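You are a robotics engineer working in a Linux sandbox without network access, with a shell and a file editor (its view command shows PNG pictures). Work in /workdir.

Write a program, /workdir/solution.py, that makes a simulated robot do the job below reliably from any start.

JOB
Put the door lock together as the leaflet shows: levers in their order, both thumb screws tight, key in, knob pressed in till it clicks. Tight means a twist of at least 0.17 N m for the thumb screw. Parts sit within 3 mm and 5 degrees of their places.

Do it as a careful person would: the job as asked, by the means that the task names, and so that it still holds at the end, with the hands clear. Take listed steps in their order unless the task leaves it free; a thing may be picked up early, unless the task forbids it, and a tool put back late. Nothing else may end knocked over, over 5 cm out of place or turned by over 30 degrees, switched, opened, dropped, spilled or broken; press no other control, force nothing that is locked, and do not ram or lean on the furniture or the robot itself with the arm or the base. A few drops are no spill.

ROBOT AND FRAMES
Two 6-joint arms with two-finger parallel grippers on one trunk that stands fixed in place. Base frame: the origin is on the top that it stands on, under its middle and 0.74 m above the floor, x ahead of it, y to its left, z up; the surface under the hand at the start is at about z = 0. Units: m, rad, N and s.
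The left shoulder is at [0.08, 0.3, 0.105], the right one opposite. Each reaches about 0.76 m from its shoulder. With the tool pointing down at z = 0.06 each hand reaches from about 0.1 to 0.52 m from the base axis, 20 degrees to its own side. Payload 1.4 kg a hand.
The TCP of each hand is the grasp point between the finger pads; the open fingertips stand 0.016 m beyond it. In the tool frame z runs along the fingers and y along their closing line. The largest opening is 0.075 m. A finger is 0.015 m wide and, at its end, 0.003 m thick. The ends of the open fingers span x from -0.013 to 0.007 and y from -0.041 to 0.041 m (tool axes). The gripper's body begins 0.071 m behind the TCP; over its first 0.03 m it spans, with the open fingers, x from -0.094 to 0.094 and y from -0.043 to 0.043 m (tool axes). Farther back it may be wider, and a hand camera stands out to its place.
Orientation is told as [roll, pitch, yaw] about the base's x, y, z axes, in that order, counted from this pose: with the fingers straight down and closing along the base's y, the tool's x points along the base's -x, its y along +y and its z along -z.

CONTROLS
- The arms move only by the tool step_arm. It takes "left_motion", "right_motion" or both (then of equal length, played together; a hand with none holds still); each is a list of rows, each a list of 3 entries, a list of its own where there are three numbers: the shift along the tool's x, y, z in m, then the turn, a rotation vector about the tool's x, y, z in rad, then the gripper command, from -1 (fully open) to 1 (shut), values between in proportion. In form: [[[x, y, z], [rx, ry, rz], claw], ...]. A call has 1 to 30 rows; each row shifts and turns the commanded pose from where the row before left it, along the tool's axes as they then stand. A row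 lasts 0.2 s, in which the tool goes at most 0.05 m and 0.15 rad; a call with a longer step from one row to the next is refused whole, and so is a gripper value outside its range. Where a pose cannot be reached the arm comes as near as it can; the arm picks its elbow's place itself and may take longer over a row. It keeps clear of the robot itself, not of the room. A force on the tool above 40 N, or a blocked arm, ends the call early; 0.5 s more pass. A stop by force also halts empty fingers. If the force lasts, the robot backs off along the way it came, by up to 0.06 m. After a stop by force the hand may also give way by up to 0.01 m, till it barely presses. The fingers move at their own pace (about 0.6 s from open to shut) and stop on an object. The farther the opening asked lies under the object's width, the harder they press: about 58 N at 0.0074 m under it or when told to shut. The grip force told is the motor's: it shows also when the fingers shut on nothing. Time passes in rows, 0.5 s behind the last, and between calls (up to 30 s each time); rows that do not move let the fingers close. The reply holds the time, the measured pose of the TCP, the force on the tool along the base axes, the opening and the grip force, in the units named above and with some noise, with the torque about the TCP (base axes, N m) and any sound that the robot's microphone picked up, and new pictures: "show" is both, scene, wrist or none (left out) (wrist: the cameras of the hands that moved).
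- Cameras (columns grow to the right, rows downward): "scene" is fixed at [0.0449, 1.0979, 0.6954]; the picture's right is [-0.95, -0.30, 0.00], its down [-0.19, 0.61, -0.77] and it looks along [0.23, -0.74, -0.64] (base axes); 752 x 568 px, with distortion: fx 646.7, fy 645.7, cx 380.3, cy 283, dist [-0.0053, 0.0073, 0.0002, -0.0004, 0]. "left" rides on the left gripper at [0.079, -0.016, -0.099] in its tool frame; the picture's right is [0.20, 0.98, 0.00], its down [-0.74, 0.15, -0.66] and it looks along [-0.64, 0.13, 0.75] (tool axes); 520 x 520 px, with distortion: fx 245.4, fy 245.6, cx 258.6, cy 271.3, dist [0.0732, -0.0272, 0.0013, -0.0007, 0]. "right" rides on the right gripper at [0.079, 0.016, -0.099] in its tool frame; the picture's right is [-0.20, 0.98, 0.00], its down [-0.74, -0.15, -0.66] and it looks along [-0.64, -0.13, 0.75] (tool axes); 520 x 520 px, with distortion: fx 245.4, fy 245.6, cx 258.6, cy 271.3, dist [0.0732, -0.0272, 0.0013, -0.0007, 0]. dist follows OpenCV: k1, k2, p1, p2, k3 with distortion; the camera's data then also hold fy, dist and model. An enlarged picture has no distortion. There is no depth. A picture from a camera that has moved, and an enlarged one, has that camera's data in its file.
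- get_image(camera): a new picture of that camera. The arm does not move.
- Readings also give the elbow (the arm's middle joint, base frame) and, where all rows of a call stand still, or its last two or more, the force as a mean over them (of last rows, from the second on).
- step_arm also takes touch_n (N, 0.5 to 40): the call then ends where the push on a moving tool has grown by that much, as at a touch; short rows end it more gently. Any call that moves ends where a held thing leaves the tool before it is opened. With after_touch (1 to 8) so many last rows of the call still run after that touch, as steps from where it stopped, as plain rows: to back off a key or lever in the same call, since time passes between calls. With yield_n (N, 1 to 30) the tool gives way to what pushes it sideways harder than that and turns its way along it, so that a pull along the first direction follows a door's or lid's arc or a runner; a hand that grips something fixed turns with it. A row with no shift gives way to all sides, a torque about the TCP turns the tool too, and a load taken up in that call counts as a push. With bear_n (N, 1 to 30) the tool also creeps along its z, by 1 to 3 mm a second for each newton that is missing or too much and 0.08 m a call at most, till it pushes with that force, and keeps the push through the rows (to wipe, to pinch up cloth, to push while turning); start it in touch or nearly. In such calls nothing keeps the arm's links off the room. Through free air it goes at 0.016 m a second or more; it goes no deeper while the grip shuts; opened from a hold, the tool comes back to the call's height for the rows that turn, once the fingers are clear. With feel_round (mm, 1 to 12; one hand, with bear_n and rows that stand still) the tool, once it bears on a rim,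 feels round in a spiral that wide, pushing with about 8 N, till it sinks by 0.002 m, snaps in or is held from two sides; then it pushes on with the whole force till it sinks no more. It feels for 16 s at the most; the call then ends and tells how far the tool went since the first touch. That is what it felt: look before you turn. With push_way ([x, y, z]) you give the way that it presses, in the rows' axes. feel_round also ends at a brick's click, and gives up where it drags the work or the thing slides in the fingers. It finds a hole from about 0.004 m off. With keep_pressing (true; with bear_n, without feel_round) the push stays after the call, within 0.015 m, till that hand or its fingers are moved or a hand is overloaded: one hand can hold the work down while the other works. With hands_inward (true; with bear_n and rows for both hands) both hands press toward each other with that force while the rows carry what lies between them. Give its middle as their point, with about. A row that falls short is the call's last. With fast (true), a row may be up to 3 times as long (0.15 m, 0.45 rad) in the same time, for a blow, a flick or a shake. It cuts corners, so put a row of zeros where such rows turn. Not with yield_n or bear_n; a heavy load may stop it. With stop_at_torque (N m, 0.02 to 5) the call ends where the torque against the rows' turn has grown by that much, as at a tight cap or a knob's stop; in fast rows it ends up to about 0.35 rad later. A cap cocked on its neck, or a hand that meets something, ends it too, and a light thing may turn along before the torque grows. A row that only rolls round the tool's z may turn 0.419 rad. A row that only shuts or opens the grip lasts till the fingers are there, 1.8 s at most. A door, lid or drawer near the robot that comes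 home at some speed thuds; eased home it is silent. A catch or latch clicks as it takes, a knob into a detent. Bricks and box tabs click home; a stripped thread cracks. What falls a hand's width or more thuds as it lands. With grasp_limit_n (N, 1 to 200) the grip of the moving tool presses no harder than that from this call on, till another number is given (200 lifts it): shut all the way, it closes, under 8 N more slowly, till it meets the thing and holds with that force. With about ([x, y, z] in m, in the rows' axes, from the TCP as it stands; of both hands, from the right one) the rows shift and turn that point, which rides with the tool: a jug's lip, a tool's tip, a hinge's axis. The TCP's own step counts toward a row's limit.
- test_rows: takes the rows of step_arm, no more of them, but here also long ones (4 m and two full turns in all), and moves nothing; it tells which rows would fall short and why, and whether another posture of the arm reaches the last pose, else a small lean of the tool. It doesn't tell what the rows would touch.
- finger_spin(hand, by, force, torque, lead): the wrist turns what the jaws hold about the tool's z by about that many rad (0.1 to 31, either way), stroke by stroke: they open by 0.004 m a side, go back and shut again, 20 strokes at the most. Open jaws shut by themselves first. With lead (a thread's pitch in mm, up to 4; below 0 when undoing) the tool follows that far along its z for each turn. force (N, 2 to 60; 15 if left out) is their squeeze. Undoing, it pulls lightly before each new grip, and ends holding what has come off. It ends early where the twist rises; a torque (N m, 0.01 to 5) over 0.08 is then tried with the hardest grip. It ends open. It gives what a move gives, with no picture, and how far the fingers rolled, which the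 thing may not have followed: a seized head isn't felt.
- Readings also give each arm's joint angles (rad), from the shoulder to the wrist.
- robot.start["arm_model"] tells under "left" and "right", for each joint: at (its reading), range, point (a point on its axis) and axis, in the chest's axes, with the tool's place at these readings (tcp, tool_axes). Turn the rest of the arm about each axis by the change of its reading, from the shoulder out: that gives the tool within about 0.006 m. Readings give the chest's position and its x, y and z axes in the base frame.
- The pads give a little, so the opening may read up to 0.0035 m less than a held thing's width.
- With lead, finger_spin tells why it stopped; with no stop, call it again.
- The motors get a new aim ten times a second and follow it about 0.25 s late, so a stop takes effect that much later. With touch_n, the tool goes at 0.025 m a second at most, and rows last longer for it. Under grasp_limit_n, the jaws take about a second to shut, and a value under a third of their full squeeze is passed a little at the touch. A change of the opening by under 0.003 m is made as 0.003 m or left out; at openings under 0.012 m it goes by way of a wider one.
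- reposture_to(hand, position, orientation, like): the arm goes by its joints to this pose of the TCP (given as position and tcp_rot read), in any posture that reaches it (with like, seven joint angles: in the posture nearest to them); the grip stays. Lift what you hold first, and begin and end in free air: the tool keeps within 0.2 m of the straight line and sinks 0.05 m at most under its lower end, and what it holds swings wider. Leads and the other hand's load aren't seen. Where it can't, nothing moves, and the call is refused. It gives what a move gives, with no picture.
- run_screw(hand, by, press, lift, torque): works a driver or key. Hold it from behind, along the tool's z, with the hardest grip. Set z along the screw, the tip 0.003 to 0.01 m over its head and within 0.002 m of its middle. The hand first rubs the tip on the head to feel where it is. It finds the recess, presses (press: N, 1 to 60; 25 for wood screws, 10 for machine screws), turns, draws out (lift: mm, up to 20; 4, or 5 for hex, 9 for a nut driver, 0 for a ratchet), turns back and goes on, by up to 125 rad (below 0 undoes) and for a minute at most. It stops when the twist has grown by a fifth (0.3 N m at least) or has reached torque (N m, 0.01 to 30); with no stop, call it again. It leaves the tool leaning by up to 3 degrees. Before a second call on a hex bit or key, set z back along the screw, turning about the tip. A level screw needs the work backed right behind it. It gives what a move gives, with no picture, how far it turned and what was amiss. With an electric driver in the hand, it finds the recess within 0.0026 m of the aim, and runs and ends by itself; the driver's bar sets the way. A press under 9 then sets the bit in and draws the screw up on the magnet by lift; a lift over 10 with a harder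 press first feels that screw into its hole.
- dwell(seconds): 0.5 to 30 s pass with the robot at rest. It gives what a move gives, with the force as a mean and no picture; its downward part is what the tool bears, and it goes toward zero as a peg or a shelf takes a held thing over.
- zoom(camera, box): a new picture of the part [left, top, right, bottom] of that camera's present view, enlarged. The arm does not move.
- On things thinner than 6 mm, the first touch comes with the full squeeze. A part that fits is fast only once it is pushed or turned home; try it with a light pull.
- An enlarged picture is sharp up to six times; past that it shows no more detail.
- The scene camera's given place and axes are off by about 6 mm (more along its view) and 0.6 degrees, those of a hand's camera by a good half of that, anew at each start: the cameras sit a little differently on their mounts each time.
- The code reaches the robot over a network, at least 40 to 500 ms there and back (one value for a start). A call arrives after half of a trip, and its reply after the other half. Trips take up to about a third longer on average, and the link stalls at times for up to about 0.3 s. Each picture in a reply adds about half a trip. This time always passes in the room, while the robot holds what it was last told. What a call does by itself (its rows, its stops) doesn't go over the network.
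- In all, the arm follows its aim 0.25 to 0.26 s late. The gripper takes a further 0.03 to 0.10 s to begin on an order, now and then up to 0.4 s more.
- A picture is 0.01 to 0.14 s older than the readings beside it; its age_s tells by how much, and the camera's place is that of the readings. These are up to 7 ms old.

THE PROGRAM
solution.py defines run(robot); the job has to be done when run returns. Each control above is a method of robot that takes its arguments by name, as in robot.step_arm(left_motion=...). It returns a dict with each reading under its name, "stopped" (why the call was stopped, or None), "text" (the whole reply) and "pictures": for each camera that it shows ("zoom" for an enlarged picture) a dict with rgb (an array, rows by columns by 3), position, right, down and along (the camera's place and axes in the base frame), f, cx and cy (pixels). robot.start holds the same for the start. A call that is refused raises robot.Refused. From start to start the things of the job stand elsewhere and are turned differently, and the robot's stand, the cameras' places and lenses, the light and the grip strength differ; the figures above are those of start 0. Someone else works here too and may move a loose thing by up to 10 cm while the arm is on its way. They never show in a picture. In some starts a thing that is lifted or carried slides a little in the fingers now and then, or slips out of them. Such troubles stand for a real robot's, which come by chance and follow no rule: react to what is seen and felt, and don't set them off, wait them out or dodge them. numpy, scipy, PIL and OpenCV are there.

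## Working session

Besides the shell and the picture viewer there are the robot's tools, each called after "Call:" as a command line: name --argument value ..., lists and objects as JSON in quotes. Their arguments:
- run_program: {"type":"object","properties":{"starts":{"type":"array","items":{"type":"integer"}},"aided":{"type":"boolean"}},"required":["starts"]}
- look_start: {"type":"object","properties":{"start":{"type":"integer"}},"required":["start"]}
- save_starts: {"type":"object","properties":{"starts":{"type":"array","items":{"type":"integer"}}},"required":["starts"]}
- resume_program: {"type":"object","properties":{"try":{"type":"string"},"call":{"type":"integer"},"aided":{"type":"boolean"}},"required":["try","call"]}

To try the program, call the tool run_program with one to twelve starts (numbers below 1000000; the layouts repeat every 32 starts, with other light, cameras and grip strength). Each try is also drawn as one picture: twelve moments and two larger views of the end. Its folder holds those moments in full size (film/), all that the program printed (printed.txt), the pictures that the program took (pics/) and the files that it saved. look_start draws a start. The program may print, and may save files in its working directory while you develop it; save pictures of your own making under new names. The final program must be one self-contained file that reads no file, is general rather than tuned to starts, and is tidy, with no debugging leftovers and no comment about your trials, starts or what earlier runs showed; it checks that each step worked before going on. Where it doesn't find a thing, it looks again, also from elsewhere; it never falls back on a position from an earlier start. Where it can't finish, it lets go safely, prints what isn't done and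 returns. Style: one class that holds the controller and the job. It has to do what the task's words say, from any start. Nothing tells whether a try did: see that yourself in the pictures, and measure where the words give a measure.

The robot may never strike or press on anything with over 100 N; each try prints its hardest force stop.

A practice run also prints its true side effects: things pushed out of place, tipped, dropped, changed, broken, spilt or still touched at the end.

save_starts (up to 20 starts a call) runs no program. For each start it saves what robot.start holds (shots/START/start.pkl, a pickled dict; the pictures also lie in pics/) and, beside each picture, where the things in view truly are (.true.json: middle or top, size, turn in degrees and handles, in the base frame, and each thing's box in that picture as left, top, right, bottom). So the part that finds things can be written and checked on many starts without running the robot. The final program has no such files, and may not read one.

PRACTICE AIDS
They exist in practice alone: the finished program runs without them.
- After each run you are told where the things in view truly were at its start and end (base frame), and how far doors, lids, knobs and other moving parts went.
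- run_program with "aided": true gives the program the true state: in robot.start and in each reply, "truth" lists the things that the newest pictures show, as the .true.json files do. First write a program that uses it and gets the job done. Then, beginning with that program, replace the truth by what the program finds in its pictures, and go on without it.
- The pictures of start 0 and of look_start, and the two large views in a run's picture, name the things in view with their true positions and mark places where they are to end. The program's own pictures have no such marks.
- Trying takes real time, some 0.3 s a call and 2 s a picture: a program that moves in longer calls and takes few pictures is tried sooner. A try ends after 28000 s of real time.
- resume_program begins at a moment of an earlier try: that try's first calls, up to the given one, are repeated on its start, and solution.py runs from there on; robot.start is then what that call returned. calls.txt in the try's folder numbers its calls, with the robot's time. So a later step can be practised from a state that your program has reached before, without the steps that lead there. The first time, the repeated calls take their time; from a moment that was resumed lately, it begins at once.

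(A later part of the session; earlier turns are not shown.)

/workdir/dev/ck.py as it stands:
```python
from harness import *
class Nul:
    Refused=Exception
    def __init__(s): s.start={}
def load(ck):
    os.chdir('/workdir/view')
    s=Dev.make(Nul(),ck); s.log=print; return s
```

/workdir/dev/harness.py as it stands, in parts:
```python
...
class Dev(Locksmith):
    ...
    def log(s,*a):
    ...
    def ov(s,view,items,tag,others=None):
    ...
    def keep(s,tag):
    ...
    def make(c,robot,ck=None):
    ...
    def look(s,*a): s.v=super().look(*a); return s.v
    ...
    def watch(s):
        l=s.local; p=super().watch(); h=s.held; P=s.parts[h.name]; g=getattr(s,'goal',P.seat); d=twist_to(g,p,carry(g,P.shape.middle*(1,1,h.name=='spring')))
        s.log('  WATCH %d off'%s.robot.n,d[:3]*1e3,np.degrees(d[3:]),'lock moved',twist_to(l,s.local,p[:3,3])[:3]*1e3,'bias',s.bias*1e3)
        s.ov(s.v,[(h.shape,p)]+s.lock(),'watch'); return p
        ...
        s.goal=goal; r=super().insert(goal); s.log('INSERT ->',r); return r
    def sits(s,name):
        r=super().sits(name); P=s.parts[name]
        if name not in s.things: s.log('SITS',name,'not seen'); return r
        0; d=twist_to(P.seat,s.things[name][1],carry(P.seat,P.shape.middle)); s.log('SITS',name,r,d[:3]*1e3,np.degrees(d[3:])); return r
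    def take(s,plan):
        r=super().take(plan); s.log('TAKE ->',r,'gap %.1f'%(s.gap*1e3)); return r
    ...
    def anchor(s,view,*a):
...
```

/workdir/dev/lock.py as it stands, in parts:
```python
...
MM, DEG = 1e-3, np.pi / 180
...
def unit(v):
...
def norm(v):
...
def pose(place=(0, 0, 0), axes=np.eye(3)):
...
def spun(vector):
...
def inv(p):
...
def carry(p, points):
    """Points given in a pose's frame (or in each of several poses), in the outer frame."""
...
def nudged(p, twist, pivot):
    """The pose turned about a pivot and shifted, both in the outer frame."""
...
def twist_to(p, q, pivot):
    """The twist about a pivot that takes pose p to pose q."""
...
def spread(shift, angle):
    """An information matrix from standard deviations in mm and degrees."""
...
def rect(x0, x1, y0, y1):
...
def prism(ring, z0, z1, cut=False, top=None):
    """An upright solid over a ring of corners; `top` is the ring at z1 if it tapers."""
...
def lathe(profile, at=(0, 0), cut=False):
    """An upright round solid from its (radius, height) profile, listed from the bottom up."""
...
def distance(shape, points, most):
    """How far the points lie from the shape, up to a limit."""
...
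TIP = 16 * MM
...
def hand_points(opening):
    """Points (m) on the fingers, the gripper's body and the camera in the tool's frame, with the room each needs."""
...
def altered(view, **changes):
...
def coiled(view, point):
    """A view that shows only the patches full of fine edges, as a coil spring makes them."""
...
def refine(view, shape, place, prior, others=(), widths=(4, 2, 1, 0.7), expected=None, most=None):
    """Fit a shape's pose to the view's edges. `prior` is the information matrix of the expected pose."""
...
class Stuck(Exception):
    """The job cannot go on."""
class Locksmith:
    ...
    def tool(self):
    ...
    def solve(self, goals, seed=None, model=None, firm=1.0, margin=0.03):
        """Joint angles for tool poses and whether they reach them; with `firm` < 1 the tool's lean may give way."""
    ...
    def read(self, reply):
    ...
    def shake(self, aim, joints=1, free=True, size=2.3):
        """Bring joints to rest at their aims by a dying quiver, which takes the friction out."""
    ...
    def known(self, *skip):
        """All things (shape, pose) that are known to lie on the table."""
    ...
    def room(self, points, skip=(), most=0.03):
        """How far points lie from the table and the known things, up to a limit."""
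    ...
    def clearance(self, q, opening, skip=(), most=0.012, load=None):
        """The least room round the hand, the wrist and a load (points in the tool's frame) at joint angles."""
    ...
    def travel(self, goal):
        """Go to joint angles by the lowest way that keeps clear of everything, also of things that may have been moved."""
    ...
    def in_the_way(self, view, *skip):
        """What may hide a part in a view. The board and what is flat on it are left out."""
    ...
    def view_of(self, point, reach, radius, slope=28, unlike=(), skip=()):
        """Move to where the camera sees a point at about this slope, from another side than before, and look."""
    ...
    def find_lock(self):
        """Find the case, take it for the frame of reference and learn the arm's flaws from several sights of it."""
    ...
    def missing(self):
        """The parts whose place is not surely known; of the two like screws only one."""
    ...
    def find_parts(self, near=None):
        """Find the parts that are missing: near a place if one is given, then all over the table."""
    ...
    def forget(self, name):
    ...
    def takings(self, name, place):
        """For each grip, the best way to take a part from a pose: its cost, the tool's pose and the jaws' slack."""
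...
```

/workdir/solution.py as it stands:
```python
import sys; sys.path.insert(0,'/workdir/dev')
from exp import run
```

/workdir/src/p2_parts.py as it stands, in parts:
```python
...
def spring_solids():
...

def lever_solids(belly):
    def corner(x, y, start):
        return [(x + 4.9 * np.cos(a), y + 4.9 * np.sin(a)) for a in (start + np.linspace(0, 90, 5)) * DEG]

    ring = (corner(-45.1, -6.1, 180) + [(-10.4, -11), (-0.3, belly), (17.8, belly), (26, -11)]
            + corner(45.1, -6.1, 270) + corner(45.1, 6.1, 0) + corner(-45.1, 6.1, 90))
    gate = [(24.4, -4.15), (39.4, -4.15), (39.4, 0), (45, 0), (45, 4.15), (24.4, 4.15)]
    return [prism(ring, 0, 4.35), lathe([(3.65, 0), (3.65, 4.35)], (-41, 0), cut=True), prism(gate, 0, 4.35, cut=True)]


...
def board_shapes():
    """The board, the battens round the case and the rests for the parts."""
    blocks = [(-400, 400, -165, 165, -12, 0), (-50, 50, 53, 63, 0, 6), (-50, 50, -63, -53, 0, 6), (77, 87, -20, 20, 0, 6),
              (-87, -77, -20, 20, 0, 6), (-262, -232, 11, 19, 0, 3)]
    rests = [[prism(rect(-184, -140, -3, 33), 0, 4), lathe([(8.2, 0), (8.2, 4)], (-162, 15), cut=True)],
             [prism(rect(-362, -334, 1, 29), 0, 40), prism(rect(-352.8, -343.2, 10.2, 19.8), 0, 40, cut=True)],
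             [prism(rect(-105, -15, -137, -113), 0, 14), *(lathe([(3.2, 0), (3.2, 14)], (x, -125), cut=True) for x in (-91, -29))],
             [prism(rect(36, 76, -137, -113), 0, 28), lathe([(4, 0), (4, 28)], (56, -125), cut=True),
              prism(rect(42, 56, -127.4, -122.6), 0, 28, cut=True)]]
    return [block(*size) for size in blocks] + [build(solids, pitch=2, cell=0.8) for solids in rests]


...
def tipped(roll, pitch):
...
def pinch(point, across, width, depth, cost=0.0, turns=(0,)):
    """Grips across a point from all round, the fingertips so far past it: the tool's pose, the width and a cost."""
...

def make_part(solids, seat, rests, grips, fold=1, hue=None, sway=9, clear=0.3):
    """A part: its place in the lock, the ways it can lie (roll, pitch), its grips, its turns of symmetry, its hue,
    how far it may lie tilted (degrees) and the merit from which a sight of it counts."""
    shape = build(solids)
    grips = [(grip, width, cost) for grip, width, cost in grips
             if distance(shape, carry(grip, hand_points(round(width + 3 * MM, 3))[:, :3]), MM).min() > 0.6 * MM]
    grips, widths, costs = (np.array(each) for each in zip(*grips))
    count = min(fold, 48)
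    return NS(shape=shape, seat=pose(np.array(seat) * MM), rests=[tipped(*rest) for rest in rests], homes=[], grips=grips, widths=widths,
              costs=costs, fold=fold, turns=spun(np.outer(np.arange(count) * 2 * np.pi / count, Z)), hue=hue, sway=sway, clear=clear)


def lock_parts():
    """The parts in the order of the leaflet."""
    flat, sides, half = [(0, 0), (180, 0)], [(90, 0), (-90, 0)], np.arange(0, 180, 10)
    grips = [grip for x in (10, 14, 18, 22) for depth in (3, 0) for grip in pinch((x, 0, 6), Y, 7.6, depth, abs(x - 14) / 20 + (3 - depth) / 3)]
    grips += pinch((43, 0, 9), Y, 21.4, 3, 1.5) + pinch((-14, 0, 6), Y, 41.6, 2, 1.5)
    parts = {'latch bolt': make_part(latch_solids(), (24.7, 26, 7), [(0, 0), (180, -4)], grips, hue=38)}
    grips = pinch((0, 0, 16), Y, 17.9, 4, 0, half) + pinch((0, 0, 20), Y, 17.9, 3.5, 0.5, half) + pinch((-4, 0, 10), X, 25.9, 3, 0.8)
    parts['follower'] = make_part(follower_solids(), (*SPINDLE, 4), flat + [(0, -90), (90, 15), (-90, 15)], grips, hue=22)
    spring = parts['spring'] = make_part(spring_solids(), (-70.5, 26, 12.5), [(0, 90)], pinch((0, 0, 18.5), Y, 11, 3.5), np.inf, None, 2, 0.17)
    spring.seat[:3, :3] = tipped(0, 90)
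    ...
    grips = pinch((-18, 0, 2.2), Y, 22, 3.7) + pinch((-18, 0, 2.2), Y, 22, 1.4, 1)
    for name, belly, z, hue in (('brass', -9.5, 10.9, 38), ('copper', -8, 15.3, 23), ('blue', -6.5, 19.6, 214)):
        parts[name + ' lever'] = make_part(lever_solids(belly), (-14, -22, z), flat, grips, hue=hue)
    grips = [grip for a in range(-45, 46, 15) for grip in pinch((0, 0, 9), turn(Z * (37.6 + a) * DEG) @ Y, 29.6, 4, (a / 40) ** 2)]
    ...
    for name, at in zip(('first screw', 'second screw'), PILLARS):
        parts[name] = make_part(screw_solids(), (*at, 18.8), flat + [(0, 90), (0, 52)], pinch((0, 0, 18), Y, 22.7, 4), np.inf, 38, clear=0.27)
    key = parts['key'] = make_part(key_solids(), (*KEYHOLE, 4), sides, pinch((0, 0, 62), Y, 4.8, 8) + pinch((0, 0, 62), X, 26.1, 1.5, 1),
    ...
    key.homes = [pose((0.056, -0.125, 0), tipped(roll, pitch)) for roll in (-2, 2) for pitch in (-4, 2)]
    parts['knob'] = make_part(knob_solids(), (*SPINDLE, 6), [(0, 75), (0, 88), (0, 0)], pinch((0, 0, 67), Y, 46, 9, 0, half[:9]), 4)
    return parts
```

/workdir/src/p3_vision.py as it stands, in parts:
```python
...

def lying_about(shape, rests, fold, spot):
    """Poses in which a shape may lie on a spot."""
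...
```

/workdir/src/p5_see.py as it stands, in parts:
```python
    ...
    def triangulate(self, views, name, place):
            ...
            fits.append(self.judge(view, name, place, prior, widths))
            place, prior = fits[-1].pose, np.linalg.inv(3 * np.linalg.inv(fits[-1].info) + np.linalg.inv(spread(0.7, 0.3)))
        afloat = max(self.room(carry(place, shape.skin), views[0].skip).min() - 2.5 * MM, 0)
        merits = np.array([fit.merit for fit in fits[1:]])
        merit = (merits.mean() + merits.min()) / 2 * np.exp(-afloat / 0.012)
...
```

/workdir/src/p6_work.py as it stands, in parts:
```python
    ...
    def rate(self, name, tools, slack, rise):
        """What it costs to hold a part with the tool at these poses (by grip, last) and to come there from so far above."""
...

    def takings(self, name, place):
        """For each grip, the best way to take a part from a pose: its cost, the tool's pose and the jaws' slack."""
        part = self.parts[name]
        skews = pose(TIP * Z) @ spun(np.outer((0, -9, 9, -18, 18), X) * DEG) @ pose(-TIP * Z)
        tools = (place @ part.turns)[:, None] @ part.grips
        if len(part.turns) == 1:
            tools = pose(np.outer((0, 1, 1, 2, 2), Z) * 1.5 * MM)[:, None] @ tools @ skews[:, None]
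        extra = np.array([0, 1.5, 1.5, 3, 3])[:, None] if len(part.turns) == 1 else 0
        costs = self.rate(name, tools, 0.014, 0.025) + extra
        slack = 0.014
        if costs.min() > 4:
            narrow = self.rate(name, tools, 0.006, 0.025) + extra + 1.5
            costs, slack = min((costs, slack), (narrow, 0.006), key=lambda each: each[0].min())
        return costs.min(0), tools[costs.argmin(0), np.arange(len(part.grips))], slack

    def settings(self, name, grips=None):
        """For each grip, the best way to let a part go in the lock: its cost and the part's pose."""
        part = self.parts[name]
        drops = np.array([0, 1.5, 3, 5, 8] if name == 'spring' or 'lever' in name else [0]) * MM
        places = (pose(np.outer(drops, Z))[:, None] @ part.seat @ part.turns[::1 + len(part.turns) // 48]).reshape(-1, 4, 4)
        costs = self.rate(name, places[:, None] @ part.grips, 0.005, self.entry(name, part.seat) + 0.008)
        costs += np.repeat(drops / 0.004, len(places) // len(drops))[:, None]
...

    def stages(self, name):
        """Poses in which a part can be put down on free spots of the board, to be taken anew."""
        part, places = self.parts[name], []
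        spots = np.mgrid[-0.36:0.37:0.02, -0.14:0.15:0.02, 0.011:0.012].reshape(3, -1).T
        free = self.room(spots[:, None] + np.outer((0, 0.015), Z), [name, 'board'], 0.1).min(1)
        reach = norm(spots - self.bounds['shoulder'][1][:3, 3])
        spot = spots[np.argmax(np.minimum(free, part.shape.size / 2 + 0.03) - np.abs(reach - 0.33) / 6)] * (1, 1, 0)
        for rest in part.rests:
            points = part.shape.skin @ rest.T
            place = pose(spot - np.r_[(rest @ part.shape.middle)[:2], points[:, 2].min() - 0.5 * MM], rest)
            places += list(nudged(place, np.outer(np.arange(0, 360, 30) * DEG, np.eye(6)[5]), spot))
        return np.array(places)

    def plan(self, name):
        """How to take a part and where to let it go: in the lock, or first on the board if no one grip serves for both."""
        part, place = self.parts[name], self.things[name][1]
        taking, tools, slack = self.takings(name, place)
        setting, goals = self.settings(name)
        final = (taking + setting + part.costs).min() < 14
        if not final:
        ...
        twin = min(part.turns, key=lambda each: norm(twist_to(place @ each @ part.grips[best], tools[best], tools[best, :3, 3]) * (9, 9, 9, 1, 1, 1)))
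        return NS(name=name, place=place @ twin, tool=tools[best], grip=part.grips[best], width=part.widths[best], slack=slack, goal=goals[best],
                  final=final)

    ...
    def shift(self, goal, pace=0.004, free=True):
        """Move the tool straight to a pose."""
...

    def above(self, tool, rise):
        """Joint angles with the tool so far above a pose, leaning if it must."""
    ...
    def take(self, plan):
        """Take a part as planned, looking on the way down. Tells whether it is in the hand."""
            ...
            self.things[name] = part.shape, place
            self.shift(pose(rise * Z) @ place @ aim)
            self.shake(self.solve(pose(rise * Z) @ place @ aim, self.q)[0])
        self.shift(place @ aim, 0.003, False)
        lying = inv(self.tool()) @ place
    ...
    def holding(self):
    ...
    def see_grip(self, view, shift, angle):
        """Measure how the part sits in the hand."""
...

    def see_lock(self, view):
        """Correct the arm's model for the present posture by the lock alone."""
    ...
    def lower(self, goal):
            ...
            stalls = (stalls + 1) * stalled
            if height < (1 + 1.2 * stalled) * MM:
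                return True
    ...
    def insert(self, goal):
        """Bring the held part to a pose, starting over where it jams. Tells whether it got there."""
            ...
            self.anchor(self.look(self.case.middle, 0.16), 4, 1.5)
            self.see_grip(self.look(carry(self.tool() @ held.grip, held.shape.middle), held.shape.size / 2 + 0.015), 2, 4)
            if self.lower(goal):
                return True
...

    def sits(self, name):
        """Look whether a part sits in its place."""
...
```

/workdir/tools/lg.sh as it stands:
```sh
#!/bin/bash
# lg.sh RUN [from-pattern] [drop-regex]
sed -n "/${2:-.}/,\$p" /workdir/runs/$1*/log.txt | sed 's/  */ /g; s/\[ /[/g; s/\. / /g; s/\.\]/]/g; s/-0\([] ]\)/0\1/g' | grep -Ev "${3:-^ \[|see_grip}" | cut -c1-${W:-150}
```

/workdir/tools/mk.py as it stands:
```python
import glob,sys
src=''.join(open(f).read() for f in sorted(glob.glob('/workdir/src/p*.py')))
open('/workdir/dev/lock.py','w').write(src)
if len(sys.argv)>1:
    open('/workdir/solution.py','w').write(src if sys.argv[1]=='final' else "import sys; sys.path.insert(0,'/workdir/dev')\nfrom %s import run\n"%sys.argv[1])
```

```bash
cd /workdir && python - <<'E'
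import re
s=open('src/p2_parts.py').read()
s=s.replace('''def make_part(solids, seat, rests, grips, fold=1, hue=None, sway=9, clear=0.3):
    """A part: its place in the lock, the ways it can lie (roll, pitch), its grips, its turns of symmetry, its hue,
    how far it may lie tilted (degrees) and the merit from which a sight of it counts."""''','''def make_part(solids, seat, rests, grips, fold=1, hue=None, sway=9, clear=0.3, proud=0):
    """A part: its place in the lock, the ways it can lie (roll, pitch), its grips, its turns of symmetry, its hue, how far it
    may lie tilted (degrees), the merit from which a sight of it counts and how far it may stand out when it is only set in."""''')
s=s.replace("hue=hue, sway=sway, clear=clear)","hue=hue, sway=sway, clear=clear,\n              proud=proud * MM)")
s=s.replace('''    spring = parts['spring'] = make_part(spring_solids(), (-70.5, 26, 12.5), [(0, 90)], pinch((0, 0, 18.5), Y, 11, 3.5), np.inf, None, 2, 0.17)''',
'''    grips = pinch((0, 0, 18.5), Y, 11, 3.5) + [(pose(13 * MM * Z, tipped(90, 0)) @ g, w, c) for g, w, c in pinch(0 * Z, Y, 26, 3.5, 2)[:1]]
    spring = parts['spring'] = make_part(spring_solids(), (-70.5, 26, 12.5), [(0, 90)], grips, np.inf, None, 2, 0.17)''')
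s=s.replace("np.inf, 38, clear=0.27)","np.inf, 38, 9, 0.27, 7)")
s=s.replace("half[:9]), 4)","half[:9]), 4, proud=12)")
open('src/p2_parts.py','w').write(s)

s=open('src/p6_work.py').read()
a=s.index("    def sits(self, name):")
s=s[:a]+'''    def put_down(self, goal):
        """Set the held part down on the board."""
        self.travel(self.above(goal @ inv(self.held.grip), 0.03))
        if self.holding():
            self.anchor(self.look(goal[:3, 3], 0.2))
            self.see_held(2, 4)
            self.settle(pose(0.009 * Z) @ goal @ inv(self.held.grip))
            self.shift(pose(-1.5 * MM * Z) @ goal @ inv(self.held.grip), 0.002, False)

    def locate(self, name, views, guesses):
        """The pose of a part that fits best to some views, starting from each guess; or None."""
        part, found = self.parts[name], []
        for place in guesses:
            prior, scores = spread(1.5, 2), []
            for k, view in enumerate(views + views[:-1]):
                shown = coiled(view, place[:3, 3]) if name == 'spring' else view
                fit = refine(shown, part.shape, place, prior, self.in_the_way(view, name), (3, 1.5, 1, 0.7)[k // len(views):])
                place, prior = fit.pose, np.linalg.inv(3 * np.linalg.inv(fit.info) + np.linalg.inv(spread(0.3, 0.2)))
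                scores.append(fit.score)
            found.append((np.mean(scores[-len(views):]), place))
        score, place = max(found, key=lambda each: each[0])
        return place if score > part.clear else None

    def sits(self, name, proud=0.0):
        """Look whether a part sits in its place, or at most so far above it; in doubt, look from other sides too."""
        part, left, views = self.parts[name], self.things[name][1], []
        middle = carry(part.seat, part.shape.middle)
        seat = part.seat @ part.turns[norm(twist_to(part.seat @ part.turns, left, middle)[:, 3:]).argmin()]
        for attempt in range(3):
            view = self.view_of(middle, 0.2, 0.12, 35, views, [name]) if attempt else self.look(self.case.middle, 0.12)
            if view and (self.anchor(view) if attempt else self.see_lock(view)):
                views.append(view)
                place = self.locate(name, views, (seat, left, pose(0.004 * Z) @ seat))
                if place is not None:
                    self.things[name] = part.shape, place
                    miss = twist_to(seat, place, middle)
                    miss[2] -= np.clip(miss[2], 0, proud)
                    tilt = norm(np.cross(seat[:3, 2], place[:3, 2])) if part.fold == np.inf else norm(miss[3:])
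                    if norm(miss[:3]) < 2.2 * MM and tilt < 4 * DEG:
                        return True
        if not views or place is None:
            self.forget(name)
        return False

    def fit_part(self, name):
        """Put a part in its place, finding it again and taking it anew where that is needed."""
        part, last = self.parts[name], None
        for _ in range(self.tries):
            if name not in self.things:
                self.find_parts(last)
            if name not in self.things:
                raise Stuck(f'the {name} was not found')
            plan = self.plan(name)
            if self.take(plan):
                self.insert(plan.goal) if plan.final else self.put_down(plan.goal)
            last = self.tool()[:3, 3] if self.held else carry(plan.place, part.shape.middle)
            if not (self.held and self.holding()):
                self.forget(name)
                self.held = None
                continue
            self.things[name] = part.shape, self.tool() @ self.held.grip
            self.let_go(plan.width + 0.005)
            if plan.final and self.sits(name, part.proud):
                self.seated.append(name)
                return
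        raise Stuck(f'the {name} would not go into its place')
'''
s=s.replace('''    def above(self, tool, rise):''','''    def settle(self, goal):
        """Move the tool straight to a pose in free air and bring it to rest exactly there."""
        self.shift(goal)
        self.shake(self.solve(goal, self.q)[0])

    def above(self, tool, rise):''')
s=s.replace('''            self.shift(pose(rise * Z) @ place @ aim)
            self.shake(self.solve(pose(rise * Z) @ place @ aim, self.q)[0])
''','''            self.settle(pose(rise * Z) @ place @ aim)
''')
s=s.replace('''    def see_lock(self, view):''','''    def see_held(self, shift, angle):
        shape = self.held.shape
        return self.see_grip(self.look(carry(self.tool() @ self.held.grip, shape.middle), shape.size / 2 + 0.015), shift, angle)

    def see_lock(self, view):''')
s=s.replace("            self.see_grip(self.look(carry(self.tool() @ held.grip, held.shape.middle), held.shape.size / 2 + 0.015), 2, 4)\n","            self.see_held(2, 4)\n")
s=s.replace("if height < (1 + 1.2 * stalled) * MM:","if height < self.parts[held.name].proud + (1 + 1.5 * stalled) * MM:")
open('src/p6_work.py','w').write(s)

s=open('dev/harness.py').read()
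s=s.replace("tries=1","tries=3")
a=s.index("    def sits(s,name):"); b=s.index("    def take(s,plan):")
s=s[:a]+'''    def locate(s,name,views,G):
        p=super().locate(name,views,G); P=s.parts[name]
        if p is None: s.log('  locate none'); s.ov(views[-1],[(P.shape,G[0])],'locate'); return p
        d=twist_to(G[0],p,carry(G[0],P.shape.middle)); s.log('  locate',s.robot.n,d[:3]*1e3,np.degrees(d[3:])); s.ov(views[-1],[(P.shape,p)],'locate'); return p
    def sits(s,name,*a):
        r=super().sits(name,*a); s.log('SITS',name,r); return r
    def let_go(s,*a):
        if s.held: s.keep('held '+s.held.name)
        super().let_go(*a)
'''+s[b:]
s=s.replace(",'bias',s.bias*1e3)",")")
open('dev/harness.py','w').write(s)
E
python tools/mk.py exp; python - <<'E'
import sys; sys.path.insert(0,'/workdir/dev')
from ck import *
s=load('/workdir/runs/020_start7/ck_follower.pkl')
print(len(s.parts['spring'].grips), s.parts['spring'].grips[-1])
P=s.plan('spring')
E
```

```text
81 [[-1.  0.  0.  0.]
 [ 0.  0.  1. -0.]
 [ 0.  1. -0.  0.]
 [ 0.  0.  0.  1.]]Traceback (most recent call last):
  File "<stdin>", line 5, in <module>
  File "/workdir/dev/harness.py", line 57, in plan
    t=time.time(); P=super().plan(name); g=P.goal@P.grip
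                     ~~~~~~~~~~~~^^^^^^
  File "/workdir/dev/lock.py", line 1294, in plan
    raise Stuck(f'the {name} lies where the hand cannot take it')
lock.Stuck: the spring lies where the hand cannot take it
```

```bash
cd /workdir && python - <<'E'
s=open('src/p5_see.py').read()
s=s.replace('''            place, prior = fits[-1].pose, np.linalg.inv(3 * np.linalg.inv(fits[-1].info) + np.linalg.inv(spread(0.7, 0.3)))
''','''            place, prior = fits[-1].pose, np.linalg.inv(3 * np.linalg.inv(fits[-1].info) + np.linalg.inv(spread(0.7, 0.3)))
            place = levelled(shape, place) if name == 'spring' else place
''')
open('src/p5_see.py','w').write(s)
s=open('src/p3_vision.py').read()
s=s.replace('''def lying_about(''','''def levelled(shape, place):
    """A rod's pose, turned about its middle to lie level."""
    axis = place[:3, 2]
    return nudged(place, np.r_[0, 0, 0, np.cross(axis, unit(axis * (1, 1, 0)))], carry(place, shape.middle))


def lying_about(''')
open('src/p3_vision.py','w').write(s)
E
python tools/mk.py exp; python - <<'E'
import sys; sys.path.insert(0,'/workdir/dev')
from ck import *
ck='/workdir/runs/021_start7/ck_brass_lever.pkl'
s=load(ck)
sh,p=s.things['spring']; p=levelled(sh,p); print(carry(p,sh.middle)*1e3); s.things['spring']=sh,p
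d=pickle.load(open(ck,'rb')); d['things']['spring']=p; pickle.dump(d,open(ck,'wb'))
P=s.plan('spring')
E
```

```text
[-17.3 174.   -5.4]Traceback (most recent call last):
  File "<stdin>", line 7, in <module>
  File "/workdir/dev/harness.py", line 57, in plan
    t=time.time(); P=super().plan(name); g=P.goal@P.grip
                     ~~~~~~~~~~~~^^^^^^
  File "/workdir/dev/lock.py", line 1301, in plan
    raise Stuck(f'the {name} lies where the hand cannot take it')
lock.Stuck: the spring lies where the hand cannot take it
```

```bash
cd /workdir && cat > tools/t5.py <<'E'
import sys; sys.path.insert(0,'/workdir/dev')
from ck import *
s=load('/workdir/runs/021_start7/ck_brass_lever.pkl')
p=s.things['spring'][1]; part=s.parts['spring']
t,tools,sl=s.takings('spring',p); print(t[-1],np.isfinite(t).sum())
T=p@part.turns@part.grips[-1]; T=T[T[:,2,2]<-.5]
q,r=s.solve(T,margin=.06)
for a,qq,rr in zip(T,q,r):
    if not rr: continue
    h=hand_points(.032); pts=carry(a,h[:,:3]); room=s.room(pts,['spring'])-h[:,3]; k=room.argmin()
    print(np.round(a[:3,2],2).tolist(),rr,'%.1f'%(s.clearance(qq,.032,['spring'])*1e3),h[k]*1e3,pts[k]*1e3)
E
python tools/t5.py
```

```text
inf 0
[-0.15, 0.8, -0.58] True -20.0 [ 79. -16. -99.  20.] [22.7 42.3 -5.3]
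[-0.13, 0.72, -0.68] True -16.8 [ 79. -16. -99.  20.] [22.6 43.5 12.5]
[-0.12, 0.63, -0.77] True -16.1 [ 79. -16. -99.  20.] [22. 47. 30.]
[-0.1, 0.52, -0.85] True -0.9 [ -44.    0. -125.   38.] [-10.5 138.7 134.5]
[-0.08, 0.41, -0.91] True -1.6 [ -44.    0. -125.   38.] [-13.7 157.  137.9]
[-0.06, 0.29, -0.96] True -8.0 [-93.   0. -72.   8.] [-28.3 237.  102.8]
[-0.03, 0.16, -0.99] True -27.9 [ -82.    0. -110.   20.] [-27.6 233.4 129.1]
[-0.01, 0.04, -1.0] True -39.4 [ -82.    0. -110.   20.] [-30.6 250.2 120.1]
```

```bash
cd /workdir && python - <<'E'
s=open('src/p6_work.py').read()
a=s.index("    def takings(self"); b=s.index("    def settings(self")
s=s[:a]+'''    def takings(self, name, place):
        """For each grip, the best way to take a part from a pose: its cost, the tool's pose, the jaws' slack and how far
        off the middle they come down. Where room is short, they come narrower, aslant, less deep or off the middle."""
        part = self.parts[name]
        tools, extra = (place @ part.turns)[:, None] @ part.grips, 0
        if len(part.turns) == 1:
            skews = pose(TIP * Z) @ spun(np.outer((0, -9, 9, -18, 18), X) * DEG) @ pose(-TIP * Z)
            tools = pose(np.outer((0, 1, 1, 2, 2), Z) * 1.5 * MM)[:, None] @ tools @ skews[:, None]
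            extra = np.array([0, 1.5, 1.5, 3, 3])[:, None]
        each = np.arange(len(part.grips))
        best = NS(cost=np.full(len(each), np.inf), tool=tools[0].copy(), slack=np.zeros(len(each)), aside=np.zeros(len(each)))
        for slack, aside, up, price in ((14, 0, 0, 0), (6, 0, 0, 1.5), (10, 4, 0, 3), (10, -4, 0, 3), (10, 4, 1.5, 5), (10, -4, 1.5, 5)):
            if best.cost.min() > price + 2.5:
                tried = pose(up * MM * Z) @ tools @ pose(aside * MM * Y)
                costs = self.rate(name, tried, slack * MM, 0.025) + extra + price
                gain = costs.min(0) < best.cost
                best.cost[gain], best.tool[gain] = costs.min(0)[gain], tried[costs.argmin(0), each][gain]
                best.slack[gain], best.aside[gain] = slack * MM, aside * MM
        return best

'''+s[b:]
s=s.replace('''        taking, tools, slack = self.takings(name, place)
        setting, goals = self.settings(name)
''','''        ways, (setting, goals) = self.takings(name, place), self.settings(name)
        taking, tools = ways.cost, ways.tool
''')
s=s.replace("slack=slack, goal=goals[best],\n                  final=final)","slack=ways.slack[best],\n                  goal=goals[best], final=final)")
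s=s.replace(''', slack=np.zeros(len(each)), aside=np.zeros(len(each)))''',''', slack=np.zeros(len(each)))''')
s=s.replace("best.slack[gain], best.aside[gain] = slack * MM, aside * MM","best.slack[gain] = slack * MM")
s=s.replace('''its cost, the tool's pose, the jaws' slack and how far
        off the middle they come down. Where room is short, they come narrower, aslant, less deep or off the middle."""''','''its cost, the tool's pose and the jaws' slack.
        Where room is short, the jaws come down narrower, aslant, off the middle or less deep."""''')
open('src/p6_work.py','w').write(s)
E
python tools/mk.py exp; cat > tools/t5.py <<'E'
import sys; sys.path.insert(0,'/workdir/dev')
from ck import *
s=load('/workdir/runs/021_start7/ck_brass_lever.pkl')
p=s.things['spring'][1]; part=s.parts['spring']
w=s.takings('spring',p); print(np.sort(w.cost)[:9]); P=s.plan('spring'); print(P.tool[:3]*(1,1,1,1e3))
E
python tools/t5.py
```

```text
[inf inf inf inf inf inf inf inf inf]Traceback (most recent call last):
  File "/workdir/tools/t5.py", line 5, in <module>
    w=s.takings('spring',p); print(np.sort(w.cost)[:9]); P=s.plan('spring'); print(P.tool[:3]*(1,1,1,1e3))
                                                           ~~~~~~^^^^^^^^^^
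  File "/workdir/dev/harness.py", line 57, in plan
    t=time.time(); P=super().plan(name); g=P.goal@P.grip
                     ~~~~~~~~~~~~^^^^^^
  File "/workdir/dev/lock.py", line 1306, in plan
    raise Stuck(f'the {name} lies where the hand cannot take it')
lock.Stuck: the spring lies where the hand cannot take it
```

```bash
cd /workdir && python - <<'E'
s=open('src/p6_work.py').read()
s=s.replace('''        for slack, aside, up, price in ((14, 0, 0, 0), (6, 0, 0, 1.5), (10, 4, 0, 3), (10, -4, 0, 3), (10, 4, 1.5, 5), (10, -4, 1.5, 5)):
''','''        tight = [(10, side * aside, up, price) for aside, up, price in ((4, 0, 3), (4.5, 1.5, 5), (6, 1.5, 8), (8, 2, 12)) for side in (1, -1)]
        for slack, aside, up, price in [(14, 0, 0, 0), (6, 0, 0, 1.5)] + tight:
''')
s=s.replace("final = (taking + setting + part.costs).min() < 14","final = (taking + setting + part.costs).min() < 14")
open('src/p6_work.py','w').write(s)
E
python tools/mk.py exp; python tools/t5.py
```

```text
[13.2 13.2  inf  inf  inf  inf  inf  inf  inf]Traceback (most recent call last):
  File "/workdir/tools/t5.py", line 5, in <module>
    w=s.takings('spring',p); print(np.sort(w.cost)[:9]); P=s.plan('spring'); print(P.tool[:3]*(1,1,1,1e3))
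                                                           ~~~~~~^^^^^^^^^^
  File "/workdir/dev/harness.py", line 57, in plan
    t=time.time(); P=super().plan(name); g=P.goal@P.grip
                     ~~~~~~~~~~~~^^^^^^
  File "/workdir/dev/lock.py", line 1307, in plan
    raise Stuck(f'the {name} lies where the hand cannot take it')
lock.Stuck: the spring lies where the hand cannot take it
```

```bash
cd /workdir && python - <<'E'
s=open('src/p6_work.py').read()
a=s.index("    def stages(self"); b=s.index("    def plan(self")
s=s[:a]+'''    def stages(self, name):
        """Poses in which a part can be put down on a free spot of the board, to be taken anew."""
        part, places = self.parts[name], []
        spots = np.mgrid[-0.36:0.37:0.015, -0.14:0.15:0.015, 0.003:0.004].reshape(3, -1).T
        free = [distance(shape, carry(inv(place), spots), part.shape.size / 2 + 0.035)
                for shape, place in self.known(name) if shape is not self.fixed[1][0]]
        free = np.minimum(np.min(free, 0), 0.19 - np.abs(spots[:, 1]))
        spot = spots[np.argmax(free - np.abs(norm(spots - self.bounds['shoulder'][1][:3, 3]) - 0.33) / 5)] * (1, 1, 0)
        for rest in part.rests:
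            points = part.shape.skin @ rest.T
            place = pose(spot - np.r_[(rest @ part.shape.middle)[:2], points[:, 2].min() - 0.25 * MM], rest)
            places += list(nudged(place, np.outer(np.arange(0, 360, 30) * DEG, np.eye(6)[5]), spot))
        return np.array(places)

'''+s[b:]
open('src/p6_work.py','w').write(s)
E
python tools/mk.py exp; cat >> tools/t5.py <<'E'
E
python - <<'E'
import sys; sys.path.insert(0,'/workdir/dev')
from ck import *
s=load('/workdir/runs/021_start7/ck_brass_lever.pkl')
p=s.things['spring'][1]; part=s.parts['spring']
w=s.takings('spring',p); k=np.flatnonzero(np.isfinite(w.cost)); print(k)
S=s.stages('spring'); print(pp(S[0])); b=s.rate('spring',S[:,None]@part.grips,.01,.025); print(b[:,k].T, np.isfinite(b).sum())
P=s.plan('spring'); print(P.tool[:3]*(1,1,1,1e3))
E
```

```text
[32 72]
[-358.  -110.     4.9    0.    90.     0. ]
[[inf inf inf inf inf inf inf inf inf inf inf inf]
 [inf inf inf inf inf inf inf inf inf inf inf inf]] 49Traceback (most recent call last):
  File "<stdin>", line 7, in <module>
  File "/workdir/dev/harness.py", line 57, in plan
    t=time.time(); P=super().plan(name); g=P.goal@P.grip
                     ~~~~~~~~~~~~^^^^^^
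  File "/workdir/dev/lock.py", line 1308, in plan
    raise Stuck(f'the {name} lies where the hand cannot take it')
lock.Stuck: the spring lies where the hand cannot take it
```

```bash
cd /workdir && python - <<'E'
s=open('src/p6_work.py').read()
s=s.replace('''        spot = spots[np.argmax(free - np.abs(norm(spots - self.bounds['shoulder'][1][:3, 3]) - 0.33) / 5)] * (1, 1, 0)
        for rest in part.rests:
            points = part.shape.skin @ rest.T
            place = pose(spot - np.r_[(rest @ part.shape.middle)[:2], points[:, 2].min() - 0.25 * MM], rest)''','''        handy = np.abs(norm(spots - self.bounds['shoulder'][1][:3, 3]) - 0.33) / 5 + norm(spots) / 40
        spot = spots[np.argmax(free - handy)] * (1, 1, 0)
        for rest in part.rests:
            points = part.shape.tree.data @ rest.T
            place = pose(spot - np.r_[(rest @ part.shape.middle)[:2], points[:, 2].min() - 1.25 * MM], rest)''')
s=s.replace("self.shift(pose(-1.5 * MM * Z) @ goal","self.shift(pose(-2 * MM * Z) @ goal")
open('src/p6_work.py','w').write(s)
E
python tools/mk.py exp; python tools/t5.py; grep checkpoint runs/021*/log.txt;  echo '{"ck":"/workdir/runs/021_start7/ck_brass_lever.pkl","parts":["spring","copper lever","blue lever","cover","first screw"]}' > dev/cfg.json
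```

```text
[13.2 13.2  inf  inf  inf  inf  inf  inf  inf]
PLAN spring STAGE tip [ 3.3  0.  17.4] w 11.0+10 pick lean 18 goal lean 18 goal [138.7   1.5   6.4  23.5  87.8 -23.5] 4s
[[ -0.9  -0.2  -0.3  -9. ]
 [ -0.2   1.   -0.  181.1]
 [  0.3   0.   -0.9   8.2]]
== checkpoint dead bolt call 227 t 407 real 74
== checkpoint brass lever call 263 t 460 real 144
```

```bash
cd /workdir && ls runs/021_start7/film | tail -4; python tools/mont.py view/m.jpg 2 750 runs/021_start7/ov/0275*.jpg runs/021_start7/ov/0265_take.jpg runs/021_start7/ov/0303*.jpg 2>/dev/null || python tools/mont.py view/m.jpg 2 750 runs/021_start7/ov/0265_take.jpg runs/021_start7/ov/0303*.jpg
```

```text
08_429s.png
09_454s.png
10_506s.png
11_515s.png
```

View /workdir/view/m.jpg

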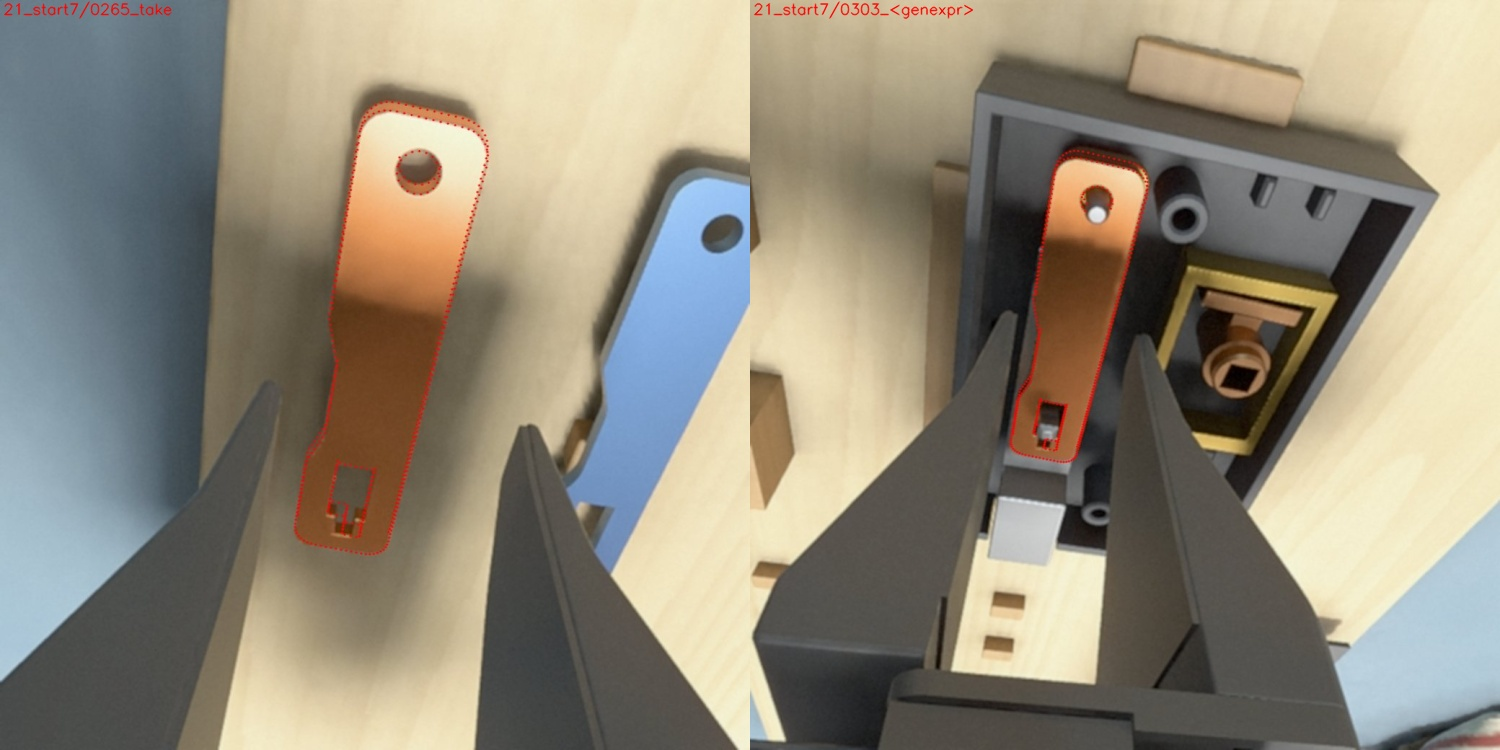

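```bash
cd /workdir && python - <<'E'
s=open('src/p2_parts.py').read()
s=s.replace("def lever_solids(belly):","def lever_solids(belly, notch):")
s=s.replace('''    gate = [(24.4, -4.15), (39.4, -4.15), (39.4, 0), (45, 0), (45, 4.15), (24.4, 4.15)]
    return [prism(ring, 0, 4.35), lathe([(3.65, 0), (3.65, 4.35)], (-41, 0), cut=True), prism(gate, 0, 4.35, cut=True)]''',
'''    return [prism(ring, 0, 4.35), lathe([(3.65, 0), (3.65, 4.35)], (-41, 0), cut=True),
            prism(rect(24.4, 39.4, -4.15, 4.15), 0, 4.35, cut=True), prism(rect(39, 45, notch - 2.07, notch + 2.07), 0, 4.35, cut=True)]''')
s=s.replace('''    for name, belly, z, hue in (('brass', -9.5, 10.9, 38), ('copper', -8, 15.3, 23), ('blue', -6.5, 19.6, 214)):
        parts[name + ' lever'] = make_part(lever_solids(belly),''','''    for name, belly, notch, z, hue in (('brass', -9.5, -2.08, 10.9, 38), ('copper', -8, 0, 15.3, 23), ('blue', -6.5, 2.08, 19.6, 214)):
        parts[name + ' lever'] = make_part(lever_solids(belly, notch),''')
s=s.replace("(-262, -232, 11, 19, 0, 3)]","(-262, -232, 11, 19, 0, 3), (150, 220, -25, -15, 0, 0.1)]")
open('src/p2_parts.py','w').write(s)
E
cat > dev/exp.py <<'E'
from harness import *
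def run(robot):
    cfg=json.load(open('/workdir/dev/cfg.json')); s=Dev.make(robot,cfg.get('ck'))
    try:
        if not cfg.get('ck'):
            s.find_lock(); s.keep('lock'); print('found',s.find_parts(),s.missing()); s.keep('found')
        for name in cfg['parts']:
            if name in s.parts: s.fit_part(name); s.keep(name)
            else: exec(name)
    except Exception: print(traceback.format_exc()[-500:])
    print(s.seated,s.robot.n,time.time()-s.t0)
E
cat >> dev/harness.py <<'E'
    def snap(s,p,tag,slope=28,n=2,reach=.24,r=.1):
        V=[]
        for k in range(n):
            v=s.view_of(np.array(p)*MM,reach,.16,slope,V); s.anchor(v); v=s.look(np.array(p)*MM,r); V.append(v)
        pickle.dump([altered(v) for v in V],open('snap_%s.pkl'%tag,'wb'))
E
python tools/mk.py exp;  echo '{"ck":"/workdir/runs/021_start7/ck_brass_lever.pkl","parts":["spring","copper lever","blue lever","s.snap((186,-75,0),\"lev\")","s.snap((0,0,15),\"open\",n=3,reach=.2,r=.09)","cover","s.snap((216,95,0),\"cov\")","first screw"]}' > dev/cfg.json
```

```text
(no output)
```

Call:
resume_program --try "021_start7" --call 263

```text
start 7: the program ran to its end; ended at 1257 s after 633 calls; force stops 0; side effects: none; picture: runs/022_start7/film.png
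truly, at the start (base frame, m): latch bolt middle [0.435, 0.495, 0.022], turned -90.0 degrees; spindle follower middle [0.378, 0.406, 0.026], turned -109.0 degrees; coil spring middle [0.505, 0.267, 0.006], turned -81.0 degrees; dead bolt middle [0.173, 0.532, 0.022], turned -75.0 degrees; brass lock lever middle [0.31, 0.064, 0.023], turned -90.0 degrees; copper lock lever middle [0.2, 0.064, 0.023], turned -90.0 degrees; blued lock lever middle [0.255, 0.064, 0.023], turned -90.0 degrees; lock cover middle [0.425, 0.035, 0.03], turned -90.0 degrees; door key middle [0.205, 0.198, 0.05], turned -90.0 degrees; thumb screw middle [0.284, 0.557, 0.025], turned 174.0 degrees; thumb screw middle [0.219, 0.421, 0.025], turned 55.0 degrees; door knob middle [0.317, 0.607, 0.027], turned -112.0 degrees; lock case middle [0.33, 0.25, 0.026], turned -90.0 degrees; lock parts board middle [0.33, 0.25, 0.026], turned -90.0 degrees; door lock leaflet middle [0.61, 0.516, 0.133], turned -91.0 degrees; striped cloth middle [0.626, -0.116, 0.026], its own corners [[0.558, -0.107, 0.001], [0.621, -0.235, 0.001], [0.604, -0.209, 0.057], [0.653, 0.046, 0.001]], 18% lying open
truly, at the end (base frame, m): latch bolt middle [0.354, 0.229, 0.029], turned -90.0 degrees; spindle follower middle [0.355, 0.276, 0.03], turned -91.0 degrees; coil spring middle [0.355, 0.31, 0.025], turned 90.0 degrees; dead bolt middle [0.306, 0.224, 0.029], turned -89.0 degrees; lock cover middle [0.329, 0.252, 0.045], turned -90.0 degrees; door key middle [0.205, 0.198, 0.05], turned -90.0 degrees; thumb screw middle [0.327, 0.309, 0.048], turned 153.0 degrees; thumb screw middle [0.219, 0.422, 0.025], turned 55.0 degrees; door knob middle [0.316, 0.607, 0.027], turned -112.0 degrees; lock case middle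 [0.329, 0.251, 0.026], turned -90.0 degrees; lock parts board middle [0.33, 0.251, 0.026], turned -90.0 degrees; striped cloth middle [0.626, -0.116, 0.026], its own corners [[0.558, -0.107, 0.001], [0.621, -0.235, 0.001], [0.604, -0.209, 0.057], [0.653, 0.046, 0.001]], 18% lying open; door lock leaflet middle [0.61, 0.516, 0.133], turned -91.0 degrees
['latch bolt', 'follower', 'dead bolt', 'brass lever', 'spring', 'copper lever', 'blue lever', 'cover', 'first screw'] 896 2090.239039182663
```

```bash
cd /workdir; tools/lg.sh 022 | grep -E "PLAN|TAKE|INSERT|SITS|checkpoint|examine|locate" | cut -c1-130 | head -70
```

```text
PLAN spring STAGE tip [3.3 0 17.4] w 11.0+10 pick lean 18 goal lean 18 goal [-351.5 -121.3 6.4 -46.7 80.9 46.7] 4s
TAKE -> True gap 9.9
== checkpoint held spring call 279 t 495 real 46
PLAN spring final tip [3.5 0 18.5] w 11.0+14 pick lean 0 goal lean 0 goal [-70.5 26 17.5 0 90 0 ] 2s
TAKE -> True gap 9.9
INSERT -> False
== checkpoint held spring call 447 t 696 real 608
 locate 450 [-1.1 0.4 1.2] [0 -0.3 -0.4]
SITS spring True
== checkpoint spring call 450 t 699 real 617
PLAN copper lever final tip [-18 0 -1.5] w 22.0+14 pick lean 1 goal lean 0 goal [-14 -22 15.3 0 0 0 ] 1s
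TAKE -> True gap 21.2
INSERT -> True
== checkpoint held copper lever call 484 t 750 real 694
 locate 487 [-1.7 0 2.3] [2.5 1.3 0.2]
 locate 489 [-0.8 0 0.9] [1.6 0.4 0.1]
SITS copper lever True
== checkpoint copper lever call 489 t 760 real 708
PLAN blue lever final tip [-18 0 -1.5] w 22.0+14 pick lean 0 goal lean 0 goal [-14 -22 19.6 0 0 0 ] 0s
TAKE -> True gap 21.2
INSERT -> True
== checkpoint held blue lever call 537 t 827 real 832
 locate 540 [-1.8 0 2.9] [4.7 1.2 0.3]
 locate 542 [-1 0.2 1.5] [3.4 0.3 0.3]
SITS blue lever True
== checkpoint blue lever call 542 t 837 real 844
PLAN cover final tip [-19.5 26.4 5 ] w 29.6+14 pick lean 9 goal lean 9 goal [0 0 27 0 0 0] 0s
TAKE -> True gap 29.3
INSERT -> False
examine [21.5 105.5] -> [('cover', array([106., 135., 2., -0., -0., 54]))] 10s
PLAN cover final tip [-20 26 5] w 29.6+14 pick lean 0 goal lean 0 goal [0 0 27 0 0 0] 0s
TAKE -> True gap 29.3
INSERT -> False
== checkpoint held cover call 767 t 1099 real 1716
 locate 772 [-2.2 1 -0.9] [0 0.2 0 ]
 locate 774 [-2.1 0.9 -0.7] [0 0.4 0.1]
SITS cover False
PLAN cover final tip [-20 26 5] w 29.6+14 pick lean 0 goal lean 0 goal [0 0 27 0 0 0] 0s
TAKE -> True gap 29.3
INSERT -> True
== checkpoint held cover call 859 t 1198 real 2018
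 locate 862 [0.9 0.2 0.6] [-0.8 -3.1 0.7]
SITS cover True
== checkpoint cover call 862 t 1203 real 2027
PLAN first screw final tip [0 0 14] w 22.7+14 pick lean 1 goal lean 0 goal [-58 -2 18.8 0 0 165 ] 1s
TAKE -> True gap 21.2
INSERT -> True
== checkpoint held first screw call 893 t 1253 real 2085
 locate 896 [1.6 -0.9 3.4] [-0.2 -2.2 0 ]
SITS first screw True
== checkpoint first screw call 896 t 1257 real 2090
```

```bash
cd /workdir && W=100 tools/lg.sh 022 "PLAN spring final" '^ \[' | sed 's/ lock moved.*//' | head -48; ls runs/022_start7/ov | sed -n 1,12p
```

```text
PLAN spring final tip [3.5 0 18.5] w 11.0+14 pick lean 0 goal lean 0 goal [-70.5 26 17.5 0 90 0 ] 2s
 take 283 spring score 0.41 n 89 [-0.6 3.8 -3.7] [-3.5 1.8 -1.5]
 take 286 spring score 0.46 n 89 [-0.4 -0.6 0.3] [0 0 1]
TAKE -> True gap 9.9
 anchor 293 True [-0.3 0.1 0.5]
 see_grip 294 spring score 0.19 n 65 [1.6 0.9 -2.5] [1.2 1.1 0.1]
 see_grip 297 spring score 0.36 n 68 [0.2 0.2 -0.1] [0 -0.4 -1.5]
 WATCH 297 off [1.8 1.9 25.2] [4.7 0.7 1.3]
 dip 32 -> 29
 see_grip 300 spring score 0.36 n 68 [0.3 0 0 ] [0 -0.3 -1.1]
 WATCH 300 off [1 1.1 17.3] [3.6 1.1 1.1]
 see_grip 302 spring score 0.35 n 68 [0.1 -0.1 -0.1] [0 -0.2 0.4]
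 WATCH 302 off [0.1 1.5 16 ] [3.6 1.5 -0.4]
 see_grip 304 spring score 0.37 n 68 [0.1 0 -0.2] [0 -0.4 -0.2]
 WATCH 304 off [-0.1 0.8 15.8] [3.3 2 0 ]
 dip 27 -> 4
 see_grip 306 spring score 0.38 n 69 [0.1 0.1 -0.2] [0 -0.3 0.3]
 WATCH 306 off [0 0.7 15.9] [3.1 2.2 -0.3]
 dip 27 -> 4
 see_grip 308 spring score 0.36 n 69 [0 -0.1 0 ] [0 -0.2 -0.5]
 WATCH 308 off [0.1 0.8 16 ] [2.8 2.3 0.2]
 dip 27 -> 0
 see_grip 310 spring score 0.38 n 69 [0.1 0.1 -0.1] [0 -0.1 0.8]
 WATCH 310 off [0.2 0.8 16.1] [2.7 2.4 -0.7]
 dip 28 -> 3
 see_grip 312 spring score 0.34 n 66 [0.1 -0.2 0 ] [0 -0.1 0 ]
 WATCH 312 off [0.3 1 16.1] [2.4 2.5 -0.7]
 see_grip 314 spring score 0.39 n 68 [0 0.1 -0.1] [0 -0.2 0.5]
 WATCH 314 off [0.4 1.1 16.2] [2.2 2.6 -0.7]
 see_grip 316 spring score 0.38 n 67 [0.1 0 -0.1] [0 -0.2 0.5]
 WATCH 316 off [0.6 1.2 16.1] [1.9 2.7 -0.7]
 see_grip 318 spring score 0.34 n 66 [0 0 -0.2] [0 -0.3 -0.2]
 WATCH 318 off [0.8 1.3 16.2] [1.8 3 0.1]
 see_grip 320 spring score 0.37 n 67 [0.1 0 -0.1] [0 -0.3 0.1]
 WATCH 320 off [1 1.4 16.3] [1.7 3.3 0.2]
 see_grip 322 spring score 0.35 n 67 [0.1 0 0 ] [0 -0.2 -0.2]
 WATCH 322 off [1.2 1.3 16.3] [1.7 3.4 0.3]
 see_grip 324 spring score 0.32 n 65 [0.1 0 0 ] [0 -0.1 0.6]
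 WATCH 324 off [1.4 1.2 16.4] [1.7 3.5 -0.6]
 see_grip 326 spring score 0.35 n 68 [0.1 0.1 0 ] [0 -0.1 -0.7]
 WATCH 326 off [1.5 1.3 16.3] [1.7 3.6 0.5]
 see_grip 328 spring score 0.37 n 69 [0 0 0] [0 -0.1 -0.2]
 WATCH 328 off [1.6 1.2 16.3] [1.7 3.7 0.4]
 see_grip 330 spring score 0.35 n 68 [-0.1 -0.1 -0.1] [0 -0.1 0.6]
 WATCH 330 off [1.5 1.1 16.5] [1.8 3.8 -0.5]
 see_grip 332 spring score 0.20 n 67 [-0.1 0 0 ] [0 0 0]
 WATCH 332 off [1.4 -3 7.8] [-0.1 3.8 -0.2]
 dip 23 -> 14
0265_take.jpg
0268_take.jpg
0276_see_grip.jpg
0283_take.jpg
0286_take.jpg
0294_see_grip.jpg
0297_watch.jpg
0300_watch.jpg
0302_watch.jpg
0304_watch.jpg
0306_watch.jpg
0308_watch.jpg
```

```bash
cd /workdir && python tools/mont.py view/m.jpg 3 520 runs/022_start7/ov/{0283_take,0286_take,0294_see_grip,0306_watch,0332_watch,0450_locate}.jpg
```

```text
(no output)
```

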